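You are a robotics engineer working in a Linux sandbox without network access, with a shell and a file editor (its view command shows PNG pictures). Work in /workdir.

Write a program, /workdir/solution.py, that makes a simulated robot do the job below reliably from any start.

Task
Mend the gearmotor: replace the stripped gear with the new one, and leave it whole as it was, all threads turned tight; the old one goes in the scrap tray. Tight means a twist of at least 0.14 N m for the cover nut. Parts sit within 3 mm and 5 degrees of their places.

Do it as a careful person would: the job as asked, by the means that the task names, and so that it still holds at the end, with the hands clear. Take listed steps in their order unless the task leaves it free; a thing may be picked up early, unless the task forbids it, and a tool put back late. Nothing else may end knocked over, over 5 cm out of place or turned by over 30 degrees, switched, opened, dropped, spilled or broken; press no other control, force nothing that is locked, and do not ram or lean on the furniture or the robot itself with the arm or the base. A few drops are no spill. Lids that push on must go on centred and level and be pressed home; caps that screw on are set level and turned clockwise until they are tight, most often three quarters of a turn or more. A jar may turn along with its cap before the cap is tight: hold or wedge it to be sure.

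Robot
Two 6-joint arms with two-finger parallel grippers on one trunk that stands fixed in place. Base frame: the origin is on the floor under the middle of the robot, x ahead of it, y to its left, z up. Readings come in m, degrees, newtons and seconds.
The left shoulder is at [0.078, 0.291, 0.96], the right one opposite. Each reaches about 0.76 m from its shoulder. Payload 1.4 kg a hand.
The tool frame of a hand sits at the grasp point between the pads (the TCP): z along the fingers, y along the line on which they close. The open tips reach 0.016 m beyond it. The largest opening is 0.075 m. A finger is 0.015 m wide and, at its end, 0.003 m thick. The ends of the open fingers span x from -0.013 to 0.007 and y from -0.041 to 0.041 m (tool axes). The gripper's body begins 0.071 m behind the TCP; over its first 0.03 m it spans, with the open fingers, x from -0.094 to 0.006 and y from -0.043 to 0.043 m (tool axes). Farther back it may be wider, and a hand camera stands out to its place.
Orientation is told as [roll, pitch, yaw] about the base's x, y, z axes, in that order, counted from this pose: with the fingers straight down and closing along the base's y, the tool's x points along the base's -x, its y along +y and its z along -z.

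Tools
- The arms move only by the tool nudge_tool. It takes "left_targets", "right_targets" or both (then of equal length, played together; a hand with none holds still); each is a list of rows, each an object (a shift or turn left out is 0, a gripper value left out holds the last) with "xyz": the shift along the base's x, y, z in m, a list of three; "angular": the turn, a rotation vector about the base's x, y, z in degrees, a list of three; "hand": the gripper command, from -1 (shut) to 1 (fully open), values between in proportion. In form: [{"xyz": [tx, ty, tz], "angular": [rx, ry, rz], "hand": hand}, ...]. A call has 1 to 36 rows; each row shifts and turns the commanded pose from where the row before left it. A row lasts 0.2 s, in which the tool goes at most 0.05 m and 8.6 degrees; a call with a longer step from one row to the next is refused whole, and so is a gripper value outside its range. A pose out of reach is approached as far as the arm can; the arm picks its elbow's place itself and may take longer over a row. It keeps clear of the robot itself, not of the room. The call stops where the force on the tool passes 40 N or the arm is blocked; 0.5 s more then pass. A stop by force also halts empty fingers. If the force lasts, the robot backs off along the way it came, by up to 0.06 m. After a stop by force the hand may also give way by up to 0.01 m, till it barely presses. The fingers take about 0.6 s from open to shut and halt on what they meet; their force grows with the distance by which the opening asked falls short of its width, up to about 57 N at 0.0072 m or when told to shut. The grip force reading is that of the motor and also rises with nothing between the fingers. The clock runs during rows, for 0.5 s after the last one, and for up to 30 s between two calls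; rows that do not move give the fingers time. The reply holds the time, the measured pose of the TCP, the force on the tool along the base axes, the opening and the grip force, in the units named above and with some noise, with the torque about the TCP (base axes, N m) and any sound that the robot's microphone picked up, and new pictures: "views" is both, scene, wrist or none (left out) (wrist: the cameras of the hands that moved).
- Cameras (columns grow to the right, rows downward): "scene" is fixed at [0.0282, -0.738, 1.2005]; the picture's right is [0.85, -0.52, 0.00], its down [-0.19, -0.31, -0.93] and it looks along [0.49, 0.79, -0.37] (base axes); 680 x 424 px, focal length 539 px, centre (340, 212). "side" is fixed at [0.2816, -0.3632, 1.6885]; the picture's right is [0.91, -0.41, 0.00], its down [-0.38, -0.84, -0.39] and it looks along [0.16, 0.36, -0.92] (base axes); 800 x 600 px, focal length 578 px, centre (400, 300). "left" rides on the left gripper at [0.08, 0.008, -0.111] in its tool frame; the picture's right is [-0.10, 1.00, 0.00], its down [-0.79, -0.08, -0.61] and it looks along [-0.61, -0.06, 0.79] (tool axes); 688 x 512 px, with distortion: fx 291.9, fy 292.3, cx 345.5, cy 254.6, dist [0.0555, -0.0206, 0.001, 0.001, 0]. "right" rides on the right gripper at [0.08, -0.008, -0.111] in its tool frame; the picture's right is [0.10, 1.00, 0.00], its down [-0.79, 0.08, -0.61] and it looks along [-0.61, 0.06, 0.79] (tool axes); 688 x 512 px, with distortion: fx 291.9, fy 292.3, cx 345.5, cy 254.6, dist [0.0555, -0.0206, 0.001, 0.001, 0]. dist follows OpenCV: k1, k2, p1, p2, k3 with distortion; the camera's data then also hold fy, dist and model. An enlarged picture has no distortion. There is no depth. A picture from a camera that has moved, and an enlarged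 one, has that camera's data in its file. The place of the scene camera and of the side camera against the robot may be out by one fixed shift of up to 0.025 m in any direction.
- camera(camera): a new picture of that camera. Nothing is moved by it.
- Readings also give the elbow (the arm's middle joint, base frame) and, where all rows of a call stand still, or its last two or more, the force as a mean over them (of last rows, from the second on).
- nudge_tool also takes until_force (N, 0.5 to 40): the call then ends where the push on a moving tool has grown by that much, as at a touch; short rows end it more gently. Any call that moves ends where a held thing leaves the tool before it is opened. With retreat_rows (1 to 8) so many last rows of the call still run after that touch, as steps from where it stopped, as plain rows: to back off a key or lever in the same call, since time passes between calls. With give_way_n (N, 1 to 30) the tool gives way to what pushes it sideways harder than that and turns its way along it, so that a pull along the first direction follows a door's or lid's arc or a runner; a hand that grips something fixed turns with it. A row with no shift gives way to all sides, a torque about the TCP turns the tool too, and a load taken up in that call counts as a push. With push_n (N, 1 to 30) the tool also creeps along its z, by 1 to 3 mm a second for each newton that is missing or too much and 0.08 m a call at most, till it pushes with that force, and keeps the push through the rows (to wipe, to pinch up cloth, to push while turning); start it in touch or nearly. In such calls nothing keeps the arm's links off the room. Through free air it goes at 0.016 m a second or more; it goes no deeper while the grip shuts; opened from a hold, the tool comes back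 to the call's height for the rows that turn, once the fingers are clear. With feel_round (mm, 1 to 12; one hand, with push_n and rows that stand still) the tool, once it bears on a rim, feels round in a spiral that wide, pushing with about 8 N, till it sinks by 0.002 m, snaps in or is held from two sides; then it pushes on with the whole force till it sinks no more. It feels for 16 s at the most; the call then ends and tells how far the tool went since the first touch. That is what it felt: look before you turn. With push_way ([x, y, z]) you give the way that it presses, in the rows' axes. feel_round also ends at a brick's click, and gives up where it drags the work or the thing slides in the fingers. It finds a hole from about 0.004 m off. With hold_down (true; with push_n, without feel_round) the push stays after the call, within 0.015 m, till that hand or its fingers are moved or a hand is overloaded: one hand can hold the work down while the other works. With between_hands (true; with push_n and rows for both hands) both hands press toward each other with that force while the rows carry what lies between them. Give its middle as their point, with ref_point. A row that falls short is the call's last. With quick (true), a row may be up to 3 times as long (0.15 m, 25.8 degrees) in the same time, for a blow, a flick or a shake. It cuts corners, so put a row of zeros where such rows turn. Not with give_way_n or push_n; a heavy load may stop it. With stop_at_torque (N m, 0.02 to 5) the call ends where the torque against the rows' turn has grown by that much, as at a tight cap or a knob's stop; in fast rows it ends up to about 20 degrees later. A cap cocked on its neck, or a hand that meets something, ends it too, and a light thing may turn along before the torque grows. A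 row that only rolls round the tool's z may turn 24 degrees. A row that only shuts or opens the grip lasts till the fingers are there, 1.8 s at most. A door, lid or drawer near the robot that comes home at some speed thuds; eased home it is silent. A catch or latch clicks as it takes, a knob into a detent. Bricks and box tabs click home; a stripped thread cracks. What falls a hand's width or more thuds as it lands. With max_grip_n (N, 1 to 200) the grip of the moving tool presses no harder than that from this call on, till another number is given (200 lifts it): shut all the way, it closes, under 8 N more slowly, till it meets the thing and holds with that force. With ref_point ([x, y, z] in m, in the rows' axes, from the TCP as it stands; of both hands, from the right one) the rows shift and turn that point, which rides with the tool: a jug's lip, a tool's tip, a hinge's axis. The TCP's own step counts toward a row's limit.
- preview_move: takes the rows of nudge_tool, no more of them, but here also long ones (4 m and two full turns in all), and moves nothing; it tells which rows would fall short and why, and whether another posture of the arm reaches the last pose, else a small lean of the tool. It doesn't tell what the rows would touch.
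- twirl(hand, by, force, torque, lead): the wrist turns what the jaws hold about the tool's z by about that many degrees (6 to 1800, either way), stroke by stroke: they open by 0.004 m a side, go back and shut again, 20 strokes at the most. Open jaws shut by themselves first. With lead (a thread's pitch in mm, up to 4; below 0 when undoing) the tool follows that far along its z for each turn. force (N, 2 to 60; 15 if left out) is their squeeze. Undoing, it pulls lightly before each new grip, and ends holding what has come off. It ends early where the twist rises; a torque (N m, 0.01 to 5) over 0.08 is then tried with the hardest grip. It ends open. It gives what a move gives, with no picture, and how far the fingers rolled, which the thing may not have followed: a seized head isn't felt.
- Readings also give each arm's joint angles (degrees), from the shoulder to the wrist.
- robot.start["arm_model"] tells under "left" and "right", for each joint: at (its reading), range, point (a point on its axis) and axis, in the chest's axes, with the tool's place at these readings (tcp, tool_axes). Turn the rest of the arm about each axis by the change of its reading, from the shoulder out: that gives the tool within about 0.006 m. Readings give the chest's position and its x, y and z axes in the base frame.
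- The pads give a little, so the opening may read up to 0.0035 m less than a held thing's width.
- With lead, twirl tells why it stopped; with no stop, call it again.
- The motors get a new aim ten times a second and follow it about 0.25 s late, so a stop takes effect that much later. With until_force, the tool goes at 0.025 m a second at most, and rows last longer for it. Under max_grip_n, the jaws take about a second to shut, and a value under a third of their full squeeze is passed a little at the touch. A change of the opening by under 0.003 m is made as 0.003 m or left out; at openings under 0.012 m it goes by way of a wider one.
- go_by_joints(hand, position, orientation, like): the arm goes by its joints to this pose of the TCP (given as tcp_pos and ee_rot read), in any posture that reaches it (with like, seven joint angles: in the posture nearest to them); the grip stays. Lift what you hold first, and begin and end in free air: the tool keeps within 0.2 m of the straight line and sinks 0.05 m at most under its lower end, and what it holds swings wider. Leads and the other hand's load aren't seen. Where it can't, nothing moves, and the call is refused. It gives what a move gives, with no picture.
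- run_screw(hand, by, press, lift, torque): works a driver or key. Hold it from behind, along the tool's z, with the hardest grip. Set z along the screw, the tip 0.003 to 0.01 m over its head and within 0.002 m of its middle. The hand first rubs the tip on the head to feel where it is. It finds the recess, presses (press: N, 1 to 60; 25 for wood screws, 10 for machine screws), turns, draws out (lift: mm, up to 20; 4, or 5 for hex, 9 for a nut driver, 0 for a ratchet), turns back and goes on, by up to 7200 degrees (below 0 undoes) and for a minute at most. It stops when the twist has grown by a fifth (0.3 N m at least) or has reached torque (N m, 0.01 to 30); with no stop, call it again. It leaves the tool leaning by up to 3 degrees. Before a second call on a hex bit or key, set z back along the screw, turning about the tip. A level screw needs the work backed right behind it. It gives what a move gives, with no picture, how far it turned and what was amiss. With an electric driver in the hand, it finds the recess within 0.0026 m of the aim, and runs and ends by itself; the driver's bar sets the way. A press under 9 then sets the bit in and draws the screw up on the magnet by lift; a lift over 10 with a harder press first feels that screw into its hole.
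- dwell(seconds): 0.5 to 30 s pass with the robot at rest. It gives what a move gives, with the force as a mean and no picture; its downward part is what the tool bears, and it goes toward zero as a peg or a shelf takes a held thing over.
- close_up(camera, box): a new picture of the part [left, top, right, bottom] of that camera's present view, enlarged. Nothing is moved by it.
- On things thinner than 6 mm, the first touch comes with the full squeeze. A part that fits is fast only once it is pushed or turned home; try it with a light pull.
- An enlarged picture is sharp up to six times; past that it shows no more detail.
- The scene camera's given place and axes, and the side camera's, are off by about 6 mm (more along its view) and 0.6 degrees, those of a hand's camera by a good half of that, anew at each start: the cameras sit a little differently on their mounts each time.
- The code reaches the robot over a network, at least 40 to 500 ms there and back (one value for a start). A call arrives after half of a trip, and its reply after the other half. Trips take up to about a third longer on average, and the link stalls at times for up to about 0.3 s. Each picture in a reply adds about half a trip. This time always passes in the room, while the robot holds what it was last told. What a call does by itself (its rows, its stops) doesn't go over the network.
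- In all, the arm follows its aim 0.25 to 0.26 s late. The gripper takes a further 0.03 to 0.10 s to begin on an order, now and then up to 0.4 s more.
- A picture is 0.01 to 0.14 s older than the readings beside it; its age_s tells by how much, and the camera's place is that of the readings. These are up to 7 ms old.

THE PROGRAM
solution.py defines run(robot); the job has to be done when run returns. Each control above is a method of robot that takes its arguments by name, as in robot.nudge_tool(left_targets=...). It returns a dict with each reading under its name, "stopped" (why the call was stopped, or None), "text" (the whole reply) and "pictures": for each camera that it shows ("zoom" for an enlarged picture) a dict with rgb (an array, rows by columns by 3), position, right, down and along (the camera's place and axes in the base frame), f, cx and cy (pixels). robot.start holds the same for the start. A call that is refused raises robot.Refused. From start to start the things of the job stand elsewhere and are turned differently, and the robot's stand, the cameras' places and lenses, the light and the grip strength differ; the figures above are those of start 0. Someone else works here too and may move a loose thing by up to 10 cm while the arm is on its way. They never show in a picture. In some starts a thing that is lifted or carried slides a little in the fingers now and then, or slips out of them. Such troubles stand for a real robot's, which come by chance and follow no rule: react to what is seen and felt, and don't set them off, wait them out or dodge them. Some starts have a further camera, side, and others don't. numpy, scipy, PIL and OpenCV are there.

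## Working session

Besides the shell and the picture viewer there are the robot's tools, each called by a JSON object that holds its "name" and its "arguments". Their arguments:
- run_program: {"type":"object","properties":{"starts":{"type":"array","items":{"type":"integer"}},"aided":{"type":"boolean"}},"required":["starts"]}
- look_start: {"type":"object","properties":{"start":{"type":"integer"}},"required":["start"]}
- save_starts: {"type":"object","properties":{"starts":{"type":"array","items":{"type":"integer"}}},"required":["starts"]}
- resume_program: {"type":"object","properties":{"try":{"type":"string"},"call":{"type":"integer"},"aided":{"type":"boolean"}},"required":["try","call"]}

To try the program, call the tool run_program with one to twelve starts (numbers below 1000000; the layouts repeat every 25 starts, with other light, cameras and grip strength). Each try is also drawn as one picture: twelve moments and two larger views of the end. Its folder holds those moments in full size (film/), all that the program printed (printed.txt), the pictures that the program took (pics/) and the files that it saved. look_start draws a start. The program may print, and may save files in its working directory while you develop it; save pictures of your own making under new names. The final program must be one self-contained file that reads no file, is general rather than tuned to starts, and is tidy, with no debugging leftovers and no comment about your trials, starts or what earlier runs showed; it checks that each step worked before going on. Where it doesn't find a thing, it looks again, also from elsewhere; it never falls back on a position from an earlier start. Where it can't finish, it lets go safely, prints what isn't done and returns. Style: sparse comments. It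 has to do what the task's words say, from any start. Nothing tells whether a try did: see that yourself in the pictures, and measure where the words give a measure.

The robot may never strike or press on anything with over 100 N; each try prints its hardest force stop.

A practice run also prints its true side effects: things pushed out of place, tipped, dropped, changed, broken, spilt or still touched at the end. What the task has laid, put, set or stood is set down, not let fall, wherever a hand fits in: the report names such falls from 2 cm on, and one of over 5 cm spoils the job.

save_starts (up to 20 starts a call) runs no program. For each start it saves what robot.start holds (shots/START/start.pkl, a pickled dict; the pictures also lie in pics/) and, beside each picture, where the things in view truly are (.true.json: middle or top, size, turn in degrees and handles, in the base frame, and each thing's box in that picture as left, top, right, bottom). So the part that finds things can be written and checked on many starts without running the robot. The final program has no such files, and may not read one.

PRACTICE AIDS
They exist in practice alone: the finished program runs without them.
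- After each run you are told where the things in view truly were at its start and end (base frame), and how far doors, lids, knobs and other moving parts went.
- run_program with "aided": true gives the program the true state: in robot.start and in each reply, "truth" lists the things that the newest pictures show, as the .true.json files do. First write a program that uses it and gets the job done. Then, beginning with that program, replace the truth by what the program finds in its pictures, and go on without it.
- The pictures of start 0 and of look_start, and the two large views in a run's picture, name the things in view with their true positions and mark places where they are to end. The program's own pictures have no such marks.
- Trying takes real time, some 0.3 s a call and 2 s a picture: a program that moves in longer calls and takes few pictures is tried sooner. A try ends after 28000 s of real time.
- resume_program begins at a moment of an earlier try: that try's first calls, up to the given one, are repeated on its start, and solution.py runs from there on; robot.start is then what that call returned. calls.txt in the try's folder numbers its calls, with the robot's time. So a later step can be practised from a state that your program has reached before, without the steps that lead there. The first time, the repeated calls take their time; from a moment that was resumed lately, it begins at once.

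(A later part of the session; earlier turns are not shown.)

```bash
cd /workdir; cat dev/parts.py dev/arm.py
```

```text
from kin import *
# ---------------------------------------------------------------- the things
# The motor's frame lies on the bench under its middle: u toward the output gear, v across, z up.

BENCH = 740.0
POST, POST_TOP, STUD_TOP, COVER_TOP = 98.0, 93.0, 106.0, 99.0
PINS = [(-57.3, 53.0), (-31.5, 60.0), (-5.0, 67.0), (22.5, 74.0), (51.3, 81.0)]
SHAFT = PINS[4][0]


def frame_solids():
    solids = [block((-130, 130), (-45, 45), (0, 8), STEEL, 1), block((-108, 108), (-26, 26), (46, 51), STEEL, 1),
              Round(-80.4, 0, 5, 51, 58.5, HIDDEN, False)]
    for s in (-1, 1):
        solids += [block((100 * s, 120 * s), (-30, 30), (6, 46), BLUE, 2),
                   block((108 * s, 120 * s), (-30, 30), (46, 51), BLUE, 1.2),
                   Round(POST * s, 0, 5, 51, POST_TOP, STEEL), Round(POST * s, 0, 2.5, POST_TOP, STUD_TOP, STEEL, False)]
        for t in (-1, 1):
            solids += [block((103 * s, 120 * s), (15 * t, 25 * t), (51, 55), BLACK, 1),
                       Round(114 * s, 20 * t, 2.9, 55.9, 56, STEEL), Round(123 * s, 38 * t, 3.4, 8.8, 9, STEEL)]
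    for u, seat in PINS:
        solids += [Round(u, 0, 3.5, 51, seat, STEEL, False), Round(u, 0, 2, seat, seat + 15, STEEL, False)]
    return solids


class Part:
    """A loose part. The fingertips hold it at a height above its foot, where it is so wide."""

    def __init__(self, name, stuff, solids, home, height, width, radius):
        self.name, self.stuff, self.solids, self.home = name, stuff, solids, home
        self.height, self.width, self.radius = height, width, radius
        self.points = np.vstack([solid.rim() for solid in solids])
        self.T, self.seated = None, home is not None


def gear(name, stuff, pin, radius):
    u, seat = PINS[pin]
    if u == SHAFT:
        solids = [Round(0, 0, radius, 0, 5, stuff), Round(0, 0, 6, 5, 11, stuff), Round(0, 0, 3, 11, 36, stuff)]
        return Part(name, stuff, solids, pose([u, 0, seat]), 20, 6, radius)
    solids = [Round(0, 0, radius, 0, 5, stuff), Round(0, 0, 6.5, 5, 15, stuff)]
    return Part(name, stuff, solids, pose([u, 0, seat]), 6, 13, radius)


def cover():
    solids = [block((-108, 108), (-14, 14), (0, 6), STEEL), block((-60, 30.3), (-4, 4), (5, 16), STEEL, 1, tracked=False),
              Round(SHAFT, 0, 8, 6, 11, BRASS)]
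    return Part('cover', STEEL, solids, pose([0, 0, POST_TOP]), 7.5, 8, 109)


def nut(name, u):
    solids = [Round(0, 0, 10, 4.4, 12.8, BRASS), Round(0, 0, 6, 0, 4.4, BRASS), Round(0, 0, 2.5, 12.9, 13, BLACK)]
    return Part(name, BRASS, solids, pose([u, 0, COVER_TOP]), 4.5, 20, 10)


def tray():
    walls = [block((-65, 65), (44 * s, 50 * s), (0, 35), RED) for s in (-1, 1)]
    walls += [block((59 * s, 65 * s), (-50, 50), (0, 35), RED) for s in (-1, 1)]
    return Part('scrap tray', RED, walls + [block((-65, 65), (-50, 50), (0, 4), RED, tracked=False)], None, 0, 0, 82)


def finger_solids(width, calibrating=False):
    """The gripper in the tool frame, as the hand camera sees it."""
    tip = [(4.5, 0.1, 16), (-5.8, 0.1, 16), (4.5, 1.9, 16), (-5.8, 1.9, 16), (6, 0.1, 14.5), (6, 2.4, 14.5),
           (6, -0.2, -8), (6, 6.4, -8), (-22.1, -0.2, -8), (-22.1, 4, -8)]
    root = [(7, -0.7, -3), (7, 7, -3), (-20, -0.7, -3), (-20, 7, -3), (7, 0, -55), (7, 38, -48), (-92, 0, -55), (-92, 38, -48)]
    solids = [block((-96, 10), (-48, 48), (-150, -53), HIDDEN, tracked=False)]
    for s in (-1, 1):
        solids += [Hull((np.array(tip) + Y * width / 2) * [1, s, 1], BLACK if calibrating else HIDDEN, tracked=calibrating),
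                   Hull((np.array(root) + Y * width / 2) * [1, s, 1], HIDDEN, tracked=False)]
    return solids


def hand_clearance(T, opening, points):
    """The least distance of points from the hand at a pose."""
    p = apply(inv(T), points)
    p = p[(norm(p - [-10, 0, -60], axis=1) < 190)]
    if not len(p):
        return 60.0
    beside = np.c_[p[:, 0], np.abs(p[:, 1]) - opening / 2, p[:, 2]]
    return min(60.0, *(s.distance(beside).min() for s in FINGER), *(s.distance(p).min() for s in HAND))


FINGER = finger_solids(0.0)[-2:]
HAND = [block((-96, 10), (-48, 48), (-240, -53), HIDDEN), block((55, 110), (-30, 30), (-150, -95), HIDDEN)]
from parts import *
# ---------------------------------------------------------------- the arms

TIP = np.array([-1.0, 0.0, 16.0])


class Trouble(Exception):
    """A step could not be done."""


def hand_turn(heading, pitch):
    """The hand with its camera looking along the heading, and its fingers leaning that way by the pitch."""
    return rot(Z * heading) @ rot(-Y * pitch) @ DOWN


def hand_at(tips, heading, pitch):
    R = hand_turn(heading, pitch)
    return pose(tips - R @ TIP, R)


class Arm:
    """An arm with its camera. It learns, from views of the motor, how far its readings are from the truth."""

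    # Joint offsets, base shift, turn of the camera on the hand, and the play in the joints.
    DOUBT = np.r_[4.0, [2.5] * 5, 30.0, 30.0, 6.0, [0.5] * 3, 0.15, 0.25, 0.25, 0.4, 0.3, 0.3]

    def __init__(self, robot, side):
        self.robot, self.side, self.chain = robot, side, Chain(robot.start, side)
        self.note(robot.start)
        self.command = self.reading.copy()
        self.whole = View(robot.start['pictures'][side])
        self.whole.balance()
        self.camera = inv(self.reading) @ self.whole.T
        self.error, self.doubt, self.fixed_at = np.zeros(18), np.diag(self.DOUBT ** 2), self.q
        self.lag = np.array([[-0.15, -0.4, -0.8, 0.1, -0.2, -0.2], [0.15, 0.5, 0.0, 0.7, 0.2, 0.2]])
        self.anchored, self.held, self.hold = False, None, None

    def note(self, reply):
        R = Rotation.from_euler('xyz', reply[self.side + '_ee_rot'], degrees=True).as_matrix()
        self.reading = pose(1000 * np.array(reply[self.side + '_tcp_pos']), R @ DOWN)
        self.q = self.chain.joints(self.reading)[0]
        self.width = 1000 * reply[self.side + '_width']
        self.force = np.array(reply[self.side + '_contact_force'])
        self.torque = np.array(reply[self.side + '_torque'])
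        self.reply = reply

    def truth(self, q, error=None):
        e = self.error if error is None else error
        return shifted(self.chain.frames(q + e[:6] + e[12:])[0], e[6:9]) @ pose(R=rot(e[9:12]))

    def joints_for(self, T):
        e = self.error
        q, spare = self.chain.joints(shifted(T @ pose(R=rot(-e[9:12])), -e[6:9]))
        return q - e[:6] - e[12:]

    def slack(self, T):
        """Roughly how many degrees the pose is clear of the arm's limits."""
        e, limits = self.error, self.chain.limits
        q, spare = self.chain.joints(shifted(T @ pose(R=rot(-e[9:12])), -e[6:9]))
        q = q - e[:6] - e[12:]
        return min((q - limits[:, 0]).min(), (limits[:, 1] - q).min(), spare)

    @property
    def tool(self):
        return self.truth(self.q)

    @property
    def tips(self):
        return apply(self.tool, TIP)

    def eye(self, view=None):
        return self.truth(self.q if view is None else view.q) @ self.camera

    def rates(self, q, frame):
        """How a twist of a seen thing, in its own frame, follows from the arm's errors."""
        def seen(e):
            return inv(self.truth(q, e)) @ frame
        back = inv(seen(self.error))
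        return np.array([untwist(back @ seen(self.error + 0.01 * e)) for e in np.eye(18)]).T / 0.01

    def spread(self, view, frame):
        """The covariance of a known frame's pose in the view. The play changes as the joints travel."""
        keep = np.r_[np.ones(12), np.full(6, 0.9 * np.exp(-norm(view.q - self.fixed_at) / 60))]
        self.doubt = self.doubt * np.outer(keep, keep) + np.diag((1 - keep ** 2) * self.DOUBT ** 2)
        self.fixed_at = view.q
        rates = self.rates(view.q, frame)
        return rates @ self.doubt @ rates.T + np.diag([0.3] * 3 + [0.1] * 3) ** 2

    def learn(self, view, frame, seen, info):
        """Correct the arm's errors, given the pose in the camera of a thing whose frame is known."""
        noise = np.linalg.inv(info) + np.diag([0.03] * 3 + [0.02] * 3) ** 2
        before = self.error.copy()
        for _ in range(3):
            rates = self.rates(view.q, frame)
            gain = self.doubt @ rates.T @ np.linalg.inv(rates @ self.doubt @ rates.T + noise)
            miss = untwist(inv(inv(self.eye(view)) @ frame) @ seen)
            self.error = before + gain @ (miss + rates @ (self.error - before))
        self.doubt, self.anchored = self.doubt - gain @ rates @ self.doubt, True

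    # Moving

    def follow(self, steps, rest=1, **options):
        """One row for each step: a true pose, an opening, or both. The commands lead the joints by their friction."""
        rows, q, longest = [], self.q, 3 if options.get('quick') else 1
        lead = np.clip(self.chain.joints(self.command)[0] - q, *self.lag)
        for step in steps:
            T, opening = step if isinstance(step, tuple) else (step, None) if np.ndim(step) else (None, step)
            row = {} if opening is None else {'hand': float(np.clip(opening / 37.5 - 1, -1, 1))}
            if T is None:
                rows.append(row)
                continue
            goal = self.joints_for(T)
            way = np.clip((goal - q) / 0.08, -1, 1)
            lead, q = lead + np.abs(way) * (np.where(way > 0, self.lag[1], self.lag[0]) - lead), goal
            T = self.chain.frames(q + lead)[0]
            shift, turn = (T[:3, 3] - self.command[:3, 3]) / 1000, turn_of(T[:3, :3] @ self.command[:3, :3].T)
            parts = int(max(norm(shift) / 0.049, norm(turn) / 8.55) / longest) + 1
            rows += [dict(row, xyz=(shift / parts).tolist(), angular=(turn / parts).tolist()) for _ in range(parts)]
            self.command = T
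        rows += [{} for _ in range(rest)]
        for first in range(0, len(rows), 36):
            self.note(self.robot.nudge_tool(**{self.side + '_targets': rows[first:first + 36]}, **options))
            if self.reply['stopped']:
                break
        astray = norm(self.command[:3, 3] - self.reading[:3, 3]) > 25
        if self.reply['stopped'] or astray:
            print('   follow:', self.reply['stopped'], astray, [l for l in self.reply['text'].split('\n') if not l.startswith(('left_', 'right_', 'chest'))])
            self.command = self.reading.copy()
            return False
        return True

    def line(self, start, goal, speed):
        shift, turn = goal[:3, 3] - start[:3, 3], turn_of(goal[:3, :3] @ start[:3, :3].T)
        count = int(max(norm(shift) / (0.2 * speed), norm(turn) / 6)) + 1
        return [pose(start[:3, 3] + shift * s, rot(turn * s) @ start[:3, :3]) for s in np.arange(1, count + 1) / count]

    def sweep(self, start, goal, speed):
        """A path by the joints that keeps the height between that of both ends."""
        q0, q1 = self.joints_for(start), self.joints_for(goal)
        count = int(max(norm(goal[:3, 3] - start[:3, 3]) / (0.2 * speed), np.abs(q1 - q0).max() / 7)) + 1
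        steps = []
        for s in np.arange(1, count + 1) / count:
            s = 0.7 * s + 0.15 * (1 - np.cos(np.pi * s))
            steps.append(self.truth(q0 + s * (q1 - q0)))
            steps[-1][2, 3] = start[2, 3] + s * (goal[2, 3] - start[2, 3])
        return steps

    def go(self, T, speed=60.0, **options):
        return self.follow(self.line(self.tool, T, speed), **options)

    def learn_friction(self, before, goal):
        moved, lag = self.q - before, self.chain.joints(self.command)[0] - self.q
        for j in np.flatnonzero(np.abs(goal - before) > 0.08):
            end, way = int(goal[j] > before[j]), np.sign(goal[j] - before[j])
            if moved[j] * way > 0.05:
                self.lag[end, j] += 0.5 * np.clip(lag[j] - self.lag[end, j], -0.6, 0.6)
            else:
                self.lag[end, j] += 0.1 * way
        self.lag.sort(0)

    def miss(self, T):
        return apply(T, TIP) - self.tips

    def place(self, T, within=0.7, speed=50.0, tries=6):
        """Move until the fingertips are at the pose."""
        for _ in range(tries):
            if norm(self.miss(T) * [1, 1, 0.6]) < within and norm(turn_of(T[:3, :3] @ self.tool[:3, :3].T)) < 1.0:
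                return True
            before = self.q
            if not self.go(T, speed, rest=0):
                return False
            if norm(self.force) < 4:
                self.learn_friction(before, self.joints_for(T))
        return norm(self.miss(T)) < 3 * within

    def may_reach(self, T):
        """Ask the robot whether the pose is clear of its own body."""
        rows, last = [], self.command
        for goal in (shifted(T, Z * max(0.0, BENCH + 150 - T[2, 3])), T):
            goal = self.chain.frames(self.joints_for(goal))[0]
            rows.append({'xyz': ((goal - last)[:3, 3] / 1000).tolist(), 'angular': turn_of(goal[:3, :3] @ last[:3, :3].T).tolist()})
            last = goal
        text = self.robot.preview_move(**{self.side + '_targets': rows})['text']
        return 'would meet' not in text or '2' not in text.split('(')[0]

    # Seeing

    def look(self, centre=None, zoom=1.0):
        """A view from the hand, enlarged round a point of the room if one is given."""
        if centre is None:
            view = self.whole = View(self.robot.camera(camera=self.side)['pictures'][self.side], self.whole.gain)
            view.balance()
        else:
            half = self.whole.size / zoom / 2
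            middle = np.clip(self.whole.project(apply(inv(self.eye()), centre)), half, self.whole.size - half)
            box = [int(round(x)) for x in np.r_[middle - half, middle + half]]
            view = View(self.robot.close_up(camera=self.side, box=box)['pictures']['zoom'], self.whole.gain)
        view.q, view.width = self.q, self.width
        return view

    def in_view(self, view):
        """The hand and its load as bodies in the camera's frame."""
        bodies = [(finger_solids(view.width), inv(self.camera))]
        return bodies + ([(self.held.solids, inv(self.camera) @ self.hold)] if self.held else [])

    def calibrate(self, views):
        """Find the open fingertips in enlarged views, and with them the camera's true place on the hand."""
        solids, prior, spread = finger_solids(views[0].width, True), inv(self.camera), np.diag([4.0] * 3 + [0.01] * 3) ** 2
        fits = [track([view], solids, prior, spread) for view in views]
        T, _, best = max(fits, key=lambda fit: fit[2])
        clear = [view for view, fit in zip(views, fits) if fit[2] > best - 0.08]
        self.camera = inv(track(clear, solids, T, spread, rough=False)[0])
        return best > 0.7
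```

```bash
cd /workdir; cat dev/scene.py; cat dev/kin.py
```

```text
from arm import *
# ---------------------------------------------------------------- the scene


def blobs(mask, least):
    _, _, stats, centres = cv2.connectedComponentsWithStats(mask.astype(np.uint8))
    return centres[1:][stats[1:, cv2.CC_STAT_AREA] >= least]


def motor_guesses(view, eye):
    """Poses of the closed motor in the camera, from its two nuts and the bush between them."""
    tint = looks(cv2.blur(view.image, (3, 3)))
    spots = blobs((tint[..., 1] < -0.17) & (np.abs(tint[..., 0] - 0.07) < 0.16), 25)
    spots = on_level(eye, view.rays(spots), BENCH + 108)
    for a, b, c in itertools.permutations(spots[:24], 3):
        scale = 2 * POST / norm(c - a)
        if 0.75 < scale < 1.3 and norm(a + (c - a) * (POST + SHAFT) / (2 * POST) - b) < 12:
            top = eye[:3, 3] + scale * ((a + c) / 2 - eye[:3, 3])
            yield inv(eye) @ pose(top - 109 * Z, rot(Z * yaw_of(c - a)))


class Scene:
    """The motor, the parts and a map of the bench."""

    CELL = 4.0

    def __init__(self):
        self.motor, self.frame = None, frame_solids()
        self.frame_points = np.vstack([solid.rim() for solid in self.frame])
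        self.nuts, self.cover, self.tray = [nut('first nut', -POST), nut('second nut', POST)], cover(), tray()
        self.old, self.new = gear('stripped gear', BROWN, 0, 18.0), gear('new gear', WHITE, 0, 18.0)
        self.gears = [gear('black gear', BLACK, 1, 19.0), gear('blue gear', BLUE, 2, 20.0),
                      gear('gold gear', BRASS, 3, 20.6), gear('output gear', STEEL, 4, 21.5)]
        self.new.seated = False
        self.parts = [*self.nuts, self.cover, self.old, self.new, *self.gears, self.tray]
        x, y = np.meshgrid(np.arange(40, 900, self.CELL), np.arange(-800, 800, self.CELL), indexing='ij')
        self.cells = np.dstack([x, y, np.full(x.shape, BENCH)])
        self.mat, self.low = np.zeros(x.shape, bool), np.zeros(x.shape, bool)
        self.terrain = np.zeros((0, 3))

    @property
    def back(self):
        return self.motor[:3, 1] * np.sign(self.motor[:3, 1] @ self.motor[:3, 3])

    def where(self, part):
        return self.motor @ part.home if part.seated else part.T

    def bodies(self, motor, eye, but=None):
        """The parts in a camera's frame, given the motor's pose in it."""
        seated = [(p.solids, motor @ p.home) for p in self.parts if p.seated and p is not but]
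        return seated + [(p.solids, inv(eye) @ p.T) for p in self.parts if not p.seated and p.T is not None and p is not but]

    def fit_motor(self, arm, views, prior, spread):
        hand, eye = arm.in_view(views[0]), arm.eye(views[0])
        return track(views, self.frame, prior, spread, lambda T: hand + self.bodies(T, eye))

    def anchor(self, arm, views):
        """Find the motor in an arm's views without knowing where it is."""
        spread = np.diag([5.0] * 3 + [4.0, 3.0, 2.0]) ** 2
        spread = pose_spread(spread, 100 * Z)
        fits = [(*self.fit_motor(arm, [view], guess, spread), view) for view in views for guess in motor_guesses(view, arm.eye(view))]
        fits = [fit for fit in fits if fit[2] > 0.6]
        if not fits:
            return False
        T, info, met, view = max(fits, key=lambda fit: fit[2])
        if self.motor is None:
            eye = arm.eye(view)
            seen = eye @ T
            level = swing(seen[:3, 2], Z)
            centre = eye[:3, 3] + level @ (seen[:3, 3] - eye[:3, 3])
            self.motor = pose([*centre[:2], BENCH], level @ seen[:3, :3])
        arm.spread(view, self.motor)
        arm.learn(view, self.motor, T, info)
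        return True

    def fix(self, arm, views):
        """Correct the arm's errors by the motor, where enough of it shows."""
        view = views[0]
        prior, spread = inv(arm.eye(view)) @ self.motor, arm.spread(view, self.motor)
        if view.inside(view.project(apply(prior, self.frame_points))).mean() < 0.2:
            return False
        T, info, met = self.fit_motor(arm, views, prior, spread)
        jump = untwist(inv(prior) @ T)
        before = arm.truth(view.q)
        good = met > 0.6 and jump @ np.linalg.solve(spread, jump) < 100
        if good:
            arm.learn(view, self.motor, T, info - np.linalg.inv(spread) + 1e-4 * np.eye(6))
        print('   fix', arm.side, good, round(met, 2), 'maha', round(jump @ np.linalg.solve(spread, jump), 1), 'dtool', arm.truth(view.q)[:3, 3] - before[:3, 3], turn_of(arm.truth(view.q)[:3, :3] @ before[:3, :3].T))
        LOG.append(dict(side=arm.side, q=view.q, T=T, info=info - np.linalg.inv(spread), met=met, camera=arm.camera, motor=self.motor, held=arm.held and arm.held.name, force=arm.force))
        return good

    # The bench

    def chart(self, view, eye):
        """Mark the cells of the bench that show bare in a view."""
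        seen = apply(inv(eye), self.cells)
        pixel = view.project(seen)
        bare = cv2.erode(cv2.morphologyEx(view.mat().astype(np.uint8), cv2.MORPH_CLOSE, np.ones((3, 3))), np.ones((3, 3)))
        self.mat |= (view.sample(pixel, bare.astype(np.float32)) > 0.5) & view.inside(pixel) & (seen[..., 2] > 0.5 * norm(seen, axis=-1))

    def gaps(self, free):
        return self.CELL * cv2.distanceTransform((~free).astype(np.uint8), cv2.DIST_L2, 5)

    def raise_terrain(self):
        """What isn't bare bench or a known thing counts as a heap that gets higher toward its middle."""
        local = apply(inv(self.motor), self.cells)
        behind = (self.cells - self.motor[:3, 3]) @ self.back
        known = (np.abs(local[..., 0]) < 136) & (np.abs(behind) < 50) | self.low
        hull = cv2.fillConvexPoly(np.zeros(self.mat.shape, np.uint8), cv2.convexHull(cv2.findNonZero(self.mat.astype(np.uint8))), 1)
        free = self.mat | known | (cv2.erode(hull, np.ones((5, 5))) == 0) & (behind < 0)
        gap = self.gaps(free)
        count, label = cv2.connectedComponents((~free).astype(np.uint8))
        deep = np.array([gap[label == k].max(initial=0) for k in range(count)])[label] > 45
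        height = np.where(deep, np.minimum(1.5 * gap + 5, 280), np.minimum(gap + 2, 22))
        keep = ~free & (gap < 200) & ((gap < 40) | (np.indices(gap.shape) % 2 == 0).all(0))
        stand = [[x, y, BENCH + 95] for x in (130, 165) for y in range(-450, 451, 10)]
        self.terrain = np.vstack([(self.cells + height[..., None] * Z)[keep], stand])

    def obstacles(self, near, but=()):
        things = [apply(self.where(p), p.points) for p in self.parts if p not in but and self.where(p) is not None]
        points = np.vstack([self.terrain, apply(self.motor, self.frame_points), *things])
        return points[norm(points[:, :2] - near[:2], axis=1) < 200]


LOG = []
from geo import *
# ---------------------------------------------------------------- kinematics


class Chain:
    """One arm's links. Angles: azimuth, shoulder, elbow, wrist pitch, wrist tilt, roll."""

    def __init__(self, start, side):
        model = start['arm_model'][side]
        point = 1000 * (np.array(model['point']) + start['chest position'])
        tcp = 1000 * (np.array(model['tcp']) + start['chest position'])
        tool = np.array(model['tool_axes'])
        self.base = np.r_[point[0, :2], point[1, 2]]
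        self.shoulder = norm(point[1] - self.base)
        self.upper, self.fore = norm(point[3] - point[1]), norm(point[4] - point[3])
        self.drop = norm(np.cross(point[4] - point[5], model['axis'][5]))
        self.wrist = np.array([tool[0] @ (point[6] - tcp), 0, tool[2] @ (point[5] - tcp)])
        self.bend = model['at'][3] - angle_between(point[3] - point[1], point[4] - point[3])
        self.limits = np.array(model['range'], float)[[0, 1, 3, 4, 5, 6]]
        if model['axis'][0][2] < 0:
            self.limits[0] = -self.limits[0, ::-1]

    def joints(self, T):
        """Joint angles for a tool pose, and by how much the pose is within the straight arm's reach."""
        wrist = apply(T, self.wrist) - self.base
        azimuth = np.arctan2(wrist[1], wrist[0])
        out = np.array([np.cos(azimuth), np.sin(azimuth), 0])
        across, z = np.array([-out[1], out[0], 0]), T[:3, 2]
        pitch = np.arctan2(z @ out, z[2]) % (2 * np.pi)
        r = wrist @ out - self.shoulder - self.drop * np.sin(pitch)
        h = wrist[2] - self.drop * np.cos(pitch)
        span = np.hypot(r, h)
        bend = np.arccos(np.clip((span ** 2 - self.upper ** 2 - self.fore ** 2) / (2 * self.upper * self.fore), -1, 1))
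        lean = np.arctan2(r, h) - np.arctan2(self.fore * np.sin(bend), self.upper + self.fore * np.cos(bend))
        hinge = np.cos(pitch) * out - np.sin(pitch) * Z
        roll = np.arctan2(-T[:3, 1] @ hinge, T[:3, 0] @ hinge)
        q = np.degrees([azimuth, lean, bend, pitch - lean - bend, np.arcsin(np.clip(z @ across, -1, 1)), roll])
        return q + [0, 0, self.bend, -self.bend, 90, 0], self.upper + self.fore - span

    def frames(self, q):
        """The tool pose for joint angles, with a point and the direction of each joint's axis."""
        links = [(self.base, Z, q[0]), (self.shoulder * X, Y, q[1]), (self.upper * Z, Y, q[2] - self.bend),
                 (self.fore * Z, Y, q[3] + self.bend), (self.drop * Z, -X, q[4] - 90), (0 * Z, Z, q[5])]
        T, points, axes = np.eye(4), [], []
        for offset, axis, angle in links:
            T = T @ pose(offset, rot(axis * angle))
            points.append(T[:3, 3])
            axes.append(T[:3, :3] @ axis)
        return T @ pose(-self.wrist), np.array(points), np.array(axes)

    def slack(self, T):
        """Roughly how many degrees or mm the pose is clear of the arm's limits."""
        q, spare = self.joints(T)
        return min((q - self.limits[:, 0]).min(), (self.limits[:, 1] - q).min(), spare / 2)
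```

```bash
cd /workdir; cat dev/job.py dev/exp5.py
```

```text
from scene import *
# ---------------------------------------------------------------- handling

CRUISE = BENCH + 128
PITCHES = (0, 10, 20, 30)
THREAD = 0.8


class Hands:
    """Moving the arms about, and taking and setting down parts."""

    def __init__(self, robot):
        self.robot, self.scene = robot, Scene()
        self.arms, self.busy = [Arm(robot, 'left'), Arm(robot, 'right')], None

    def st(self, arm, tag):
        print(f'{arm.reply["time"]:7.1f}', arm.side, tag, 'tips', apply(inv(self.scene.motor), arm.tips) if self.scene.motor is not None else '', 'w', round(arm.width, 1), 'F', arm.force, 'T', arm.torque, arm.reply.get('sound') or '')

    def lookout(self, arm, azimuth, reach=290.0, height=245.0, pitch=8.0):
        azimuth *= np.sign(arm.chain.base[1])
        return hand_at(arm.chain.base * [1, 1, 0] + rot(Z * azimuth) @ [reach, 0, BENCH + height], azimuth, pitch)

    def aloft(self, arm, T):
        """The pose, raised till the fingers and their load pass over the motor."""
        lowest = apply(T, TIP)[2] if arm.held is None else (T @ arm.hold)[2, 3]
        return shifted(T, Z * max(0.0, CRUISE - lowest))

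    def use(self, arm):
        if self.busy not in (None, arm):
            other, self.busy = self.busy, None
            self.travel(other, self.lookout(other, 25, 250), 200)
        self.busy = arm

    def travel(self, arm, T, speed=150.0, opening=None):
        """Go up, over and down to a pose."""
        start = arm.tool
        if norm((T - start)[:2, 3]) < 8 and norm(turn_of(T[:3, :3] @ start[:3, :3].T)) < 8:
            steps = arm.line(start, T, speed / 2)
        else:
            up, over = self.aloft(arm, start), self.aloft(arm, T)
            steps = arm.line(start, up, speed / 2) + [up] * int(up[2, 3] > start[2, 3] + 5) + arm.sweep(up, over, speed)
            if over[2, 3] > T[2, 3] + 1:
                steps += [over] + arm.line(over, T, speed / 2)
        if opening is not None:
            steps[len(steps) // 2] = (steps[len(steps) // 2], opening)
        if not arm.follow(steps):
            raise Trouble(f'the {arm.side} arm was stopped on its way')

    def fix(self, arm):
        view = arm.look()
        good = self.scene.fix(arm, [view])
        return view, good

    # Choosing how to hold

    def grasp(self, part, T, heading, pitch):
        R = swing(Z, T[:3, 2]) @ hand_turn(heading, pitch)
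        return pose(apply(T, Z * (part.height + 5 * abs(np.sin(np.radians(pitch))))) - R @ TIP, R)

    def way(self, arm, part, T, pitch):
        """The best hand pose with this pitch for a part at T, with a mark that is negative if it won't do."""
        scene = self.scene
        facing = yaw_of(scene.back)
        headings = yaw_of(T[:3, 0]) + np.array([0, 180]) if part is scene.cover else facing + np.arange(-165, 180, 15)
        points, best = None, (-9.0, None)
        for heading in headings:
            H = self.grasp(part, T, heading, pitch)
            high = shifted(H, Z * max(0.0, CRUISE - T[2, 3]))
            slack = min(arm.slack(H), arm.slack(high))
            if slack < 1:
                continue
            points = scene.obstacles(T[:3, 3], [part]) if points is None else points
            clear = min(hand_clearance(H, part.width + 11, points), hand_clearance(high, part.width + 11, points) - 5)
            eye = (shifted(H, 15 * Z) @ arm.camera)[:3, 3]
            sights = apply(T, part.points[::4]) - eye
            hidden = np.mean(cast([(scene.frame, scene.motor)], eye, unit(sights))[0] < norm(sights, axis=1) - 3)
            mark = min(slack / 16, 1) + min(clear / 8, 1) - abs(wrap(heading - facing)) / 300 - hidden / 2 - pitch / 200
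            best = max(best, (mark if clear > 1 else min(mark, 0) + clear - 1.5, H), key=lambda way: way[0])
        return best

    def choose(self, part, places, arms=None):
        """The arm and pitch that serve best at all the places."""
        options = [(min(self.way(arm, part, T, pitch)[0] for T in places) + 0.15 * (arm is self.busy), arm, pitch)
                   for arm in arms or self.arms if arm.anchored for pitch in PITCHES]
        print('   choose', part.name, [(round(m, 2), a.side[0], p) for m, a, p in options])
        return max(options, key=lambda option: option[0])

    def spot(self, part, holds, near):
        """A free place on the bench that each (arm, pitch) can serve."""
        scene = self.scene
        taken = ~scene.mat
        for other in scene.parts:
            if other is not part and not other.seated and other.T is not None:
                cells = np.rint((apply(other.T, other.points)[:, 1::-1] - scene.cells[0, 0, 1::-1]) / scene.CELL).astype(np.int32)
                taken = taken | (cv2.fillConvexPoly(np.zeros(taken.shape, np.uint8), cv2.convexHull(cells), 1) > 0)
        room = scene.gaps(taken)
        long = part is scene.cover
        cells = scene.cells[::3, ::3][room[::3, ::3] > (14 if long else part.radius) + 20]
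        cost = norm(cells[:, :2] - near[:2], axis=1) + 2 * np.maximum(0, (cells - scene.motor[:3, 3]) @ scene.back)
        best = (np.inf, None)
        for k in np.argsort(cost)[:1500]:
            for turn in (0, -30, 30, -60, 60, 90) if long else (0,):
                T = pose(cells[k], rot(Z * turn) @ scene.motor[:3, :3])
                price = cost[k] + abs(turn)
                if price > best[0]:
                    continue
                under = np.rint((apply(T, part.points)[:, :2] - scene.cells[0, 0, :2]) / scene.CELL).astype(int)
                if room[tuple(np.clip(under, 0, np.array(room.shape) - 1).T)].min() > 16:
                    mark = min(self.way(arm, part, T, pitch)[0] for arm, pitch in holds)
                    if mark > 0:
                        best = min(best, (price + 250 * (2 - mark), T), key=lambda spot: spot[0])
            if cost[k] + 40 > best[0]:
                break
        if best[1] is None:
            raise Trouble(f'there is no free place for the {part.name}')
        return best[1]

    # Taking and setting down

    def snap(self, arm, point, tag, zoom=3.0):
        views = [arm.look(), arm.look(point, zoom)]
        SHOTS.append(dict(tag=tag, views=views, eye=arm.eye(), camera=arm.camera, motor=self.scene.motor, held=arm.held and arm.held.name, hold=arm.hold, tool=arm.tool,
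                          parts={p.name: (p.seated, self.scene.where(p)) for p in self.scene.parts}))
        return views

    def take(self, arm, part, pitch):
        scene = self.scene
        T = scene.where(part)
        H = self.way(arm, part, T, pitch)[1]
        self.use(arm)
        self.travel(arm, self.aloft(arm, shifted(H, 25 * Z)), opening=part.width + 11)
        self.fix(arm)
        arm.go(shifted(H, 22 * Z), 80)
        scene.fix(arm, self.snap(arm, T[:3, 3], 'over ' + part.name))
        arm.place(shifted(H, 5 * Z), 1.0)
        arm.place(H)
        self.st(arm, 'at ' + part.name)
        arm.follow([0.0])
        self.st(arm, 'gripped')
        scene.fix(arm, self.snap(arm, T[:3, 3], 'gripped ' + part.name))
        self.st(arm, 'gripped')
        self.lift(arm, part)

    def lift(self, arm, part):
        arm.held, arm.hold = part, inv(arm.tool) @ self.scene.where(part)
        part.seated, part.T = False, None
        start = arm.tool
        for z in (8, 16, 28):
            arm.go(shifted(start, z * Z), 30)
            self.st(arm, f'lifted {z}')
        arm.go(self.aloft(arm, shifted(start, 30 * Z)), 60)
        self.scene.fix(arm, self.snap(arm, (arm.tool @ arm.hold)[:3, 3], 'lifted ' + part.name))

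    def set_down(self, arm, T, pitch):
        part = arm.held
        H = self.way(arm, part, T, pitch)[1]
        self.travel(arm, shifted(H, 45 * Z))
        self.scene.fix(arm, self.snap(arm, T[:3, 3], 'carrying ' + part.name))
        arm.go(shifted(H, 8 * Z), 60)
        self.st(arm, 'over bench')
        for z in (2, -1, -4, -7, -10):
            arm.go(shifted(H, z * Z), 25)
            self.st(arm, f'down {z} foot {(arm.tool @ arm.hold)[2, 3] - BENCH:.1f}')
            if arm.force[2] > 3:
                break
        part.T = arm.tool @ arm.hold
        part.T[2, 3] = BENCH
        arm.go(shifted(arm.tool, 0.5 * Z))
        arm.follow([part.width + 12])
        arm.held = None
        arm.go(shifted(arm.tool, 30 * Z))
        self.scene.fix(arm, self.snap(arm, T[:3, 3], 'parked ' + part.name))

    # Nuts

    def stroke_plan(self, nut):
        """The arm, pitch and range of headings for the longest stroke at a nut's place."""
        T = self.scene.motor @ nut.home
        points, options = self.scene.obstacles(T[:3, 3], self.scene.nuts + [self.scene.cover]), []
        for arm, pitch in itertools.product([arm for arm in self.arms if arm.anchored], PITCHES):
            headings = arm.joints_for(self.grasp(nut, T, 0, 0))[0] + np.arange(-140, 141, 5)
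            poses = [self.grasp(nut, T, heading, pitch) for heading in headings]
            good = [arm.slack(H) > 5 and arm.slack(shifted(H, 25 * Z)) > 2 and hand_clearance(H, 30, points) > 5 for H in poses]
            for fine, run in itertools.groupby(zip(good, headings), key=lambda pair: pair[0]):
                run = [heading for _, heading in run]
                if fine:
                    options.append((run[-1] - run[0] - 2 * pitch + 20 * (arm is self.busy), arm, pitch, run[0], run[-1]))
        if not options:
            raise Trouble(f'the {nut.name} is out of reach')
        return max(options, key=lambda option: option[0])[1:]

    def arc(self, nut, pitch, start, end, rise, lead=0.0, step=20.0):
        share = np.linspace(0, 1, int(abs(end - start) / step) + 2)[1:]
        share = 0.75 * share + 0.125 * (1 - np.cos(np.pi * share))
        T = self.scene.motor @ nut.home
        return [self.grasp(nut, shifted(T, Z * (rise + lead * s * (end - start) / 360)), start + s * (end - start), pitch) for s in share]

    def unscrew(self, nut):
        arm, pitch, low, high = self.stroke_plan(nut)
        print('plan', arm.side, pitch, low, high)
        self.use(arm)
        T = self.scene.motor @ nut.home
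        for heading in (high, low, (low + high) / 2):
            self.travel(arm, shifted(self.grasp(nut, T, heading, pitch), 25 * Z), opening=30)
            self.fix(arm)
        arm.place(shifted(self.grasp(nut, T, heading, pitch), 8 * Z), 1.0)
        arm.place(self.grasp(nut, T, heading, pitch), 1.0)
        self.scene.fix(arm, self.snap(arm, T[:3, 3], 'at ' + nut.name))
        rise, steps = 0.0, []
        for stroke in range(int(4000 / (high - low))):
            steps += self.arc(nut, pitch, heading, low, rise)
            steps += [(shifted(steps[-1], 0.1 * Z), 12.0), shifted(steps[-1], 0.2 * Z)] + self.arc(nut, pitch, low, high, rise, THREAD)
            heading, rise, top = high, rise + THREAD * (high - low) / 360, steps[-1]
            arm.follow(steps + [shifted(top, 7 * Z)], rest=0, quick=True)
            up = -arm.miss(top)[2]
            self.st(arm, f'stroke {stroke} {rise:.1f} up {up:.1f}')
            if up > 3.5:
                break
            steps = [top, (shifted(top, 0.1 * Z), 29.0)]
        nut.T, nut.seated = shifted(T, Z * (rise + up)), False
        self.lift(arm, nut)
        return arm, pitch

    # Looking round

    def survey(self):
        scene, views = self.scene, {arm: [] for arm in self.arms}
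        for arm in self.arms:
            self.travel(arm, shifted(arm.tool, Z * max(0.0, BENCH + 220 - arm.tips[2])), opening=75)
            self.travel(arm, self.lookout(arm, 25, 250), 200)
        for arm in self.arms:
            close = []
            for where in ((-38, 330), (-15, 400, 215), (15, 330), (50, 270), (25, 250)):
                self.travel(arm, self.lookout(arm, *where), 220)
                views[arm].append(arm.look())
                close.append(arm.look(apply(arm.tool, 8 * Z), 2.6))
            print('calibrated', arm.calibrate(close), arm.camera[:3, 3])
        for arm in self.arms:
            print('anchor', scene.anchor(arm, views[arm]))
        for arm in self.arms:
            for view in views[arm]:
                scene.fix(arm, [view])
            for view in views[arm] * arm.anchored:
                scene.chart(view, arm.eye(view))
        scene.raise_terrain()
        print('motor', scene.motor[:3, 3], yaw_of(scene.motor[:3, 0]))
        return views


SHOTS = []
from job import *
import time,pickle,traceback
np.set_printoptions(suppress=True,linewidth=200,precision=2)
def dump(h,name='state.pkl'):
    for s in SHOTS:
        for v in s['views']: v.image=None
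    keep=[(a.robot,a.reply) for a in h.arms]; r=h.robot; h.robot=None
    for a in h.arms: a.robot=None
    pickle.dump(h,open(name,'wb'))
    for a,(x,_) in zip(h.arms,keep): a.robot=x
    h.robot=r
    pickle.dump(dict(log=LOG,shots=SHOTS),open('log.pkl','wb'))
def run(robot):
    t0=time.time(); h=Hands(robot); sc=h.scene
    try:
        h.survey(); print('real',time.time()-t0)
        home=sc.motor@sc.cover.home
        _,ca,cp=h.choose(sc.cover,[home]); cspot=sc.cover.T=h.spot(sc.cover,[(ca,cp)],home[:3,3]); print('cover spot',apply(inv(sc.motor),cspot[:3,3]))
        for n in sc.nuts:
            arm,pitch=h.unscrew(n)
            sc.cover.seated=False; T=h.spot(n,[(arm,pitch)],(sc.motor@n.home)[:3,3]); sc.cover.seated=True
            h.set_down(arm,T,pitch); print('real',time.time()-t0)
        h.take(ca,sc.cover,cp); h.set_down(ca,cspot,cp); print('real',time.time()-t0)
        for g in sc.gears[::-1]+[sc.old]:
            home=sc.where(g); _,arm,pitch=h.choose(g,[home]); T=h.spot(g,[(arm,pitch)],home[:3,3])
            h.take(arm,g,pitch); h.set_down(arm,T,pitch); print('real',time.time()-t0)
        for u,hd in((-50,0),(50,0),(0,-60),(0,60)):
            T=hand_at(apply(sc.motor,[u,-10,135]),hd,10)
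            if arm.slack(T)>2: h.travel(arm,T,opening=60); sc.fix(arm,h.snap(arm,apply(sc.motor,[u,0,70]),'open',2.5))
    except Exception: traceback.print_exc()
    dump(h)
```

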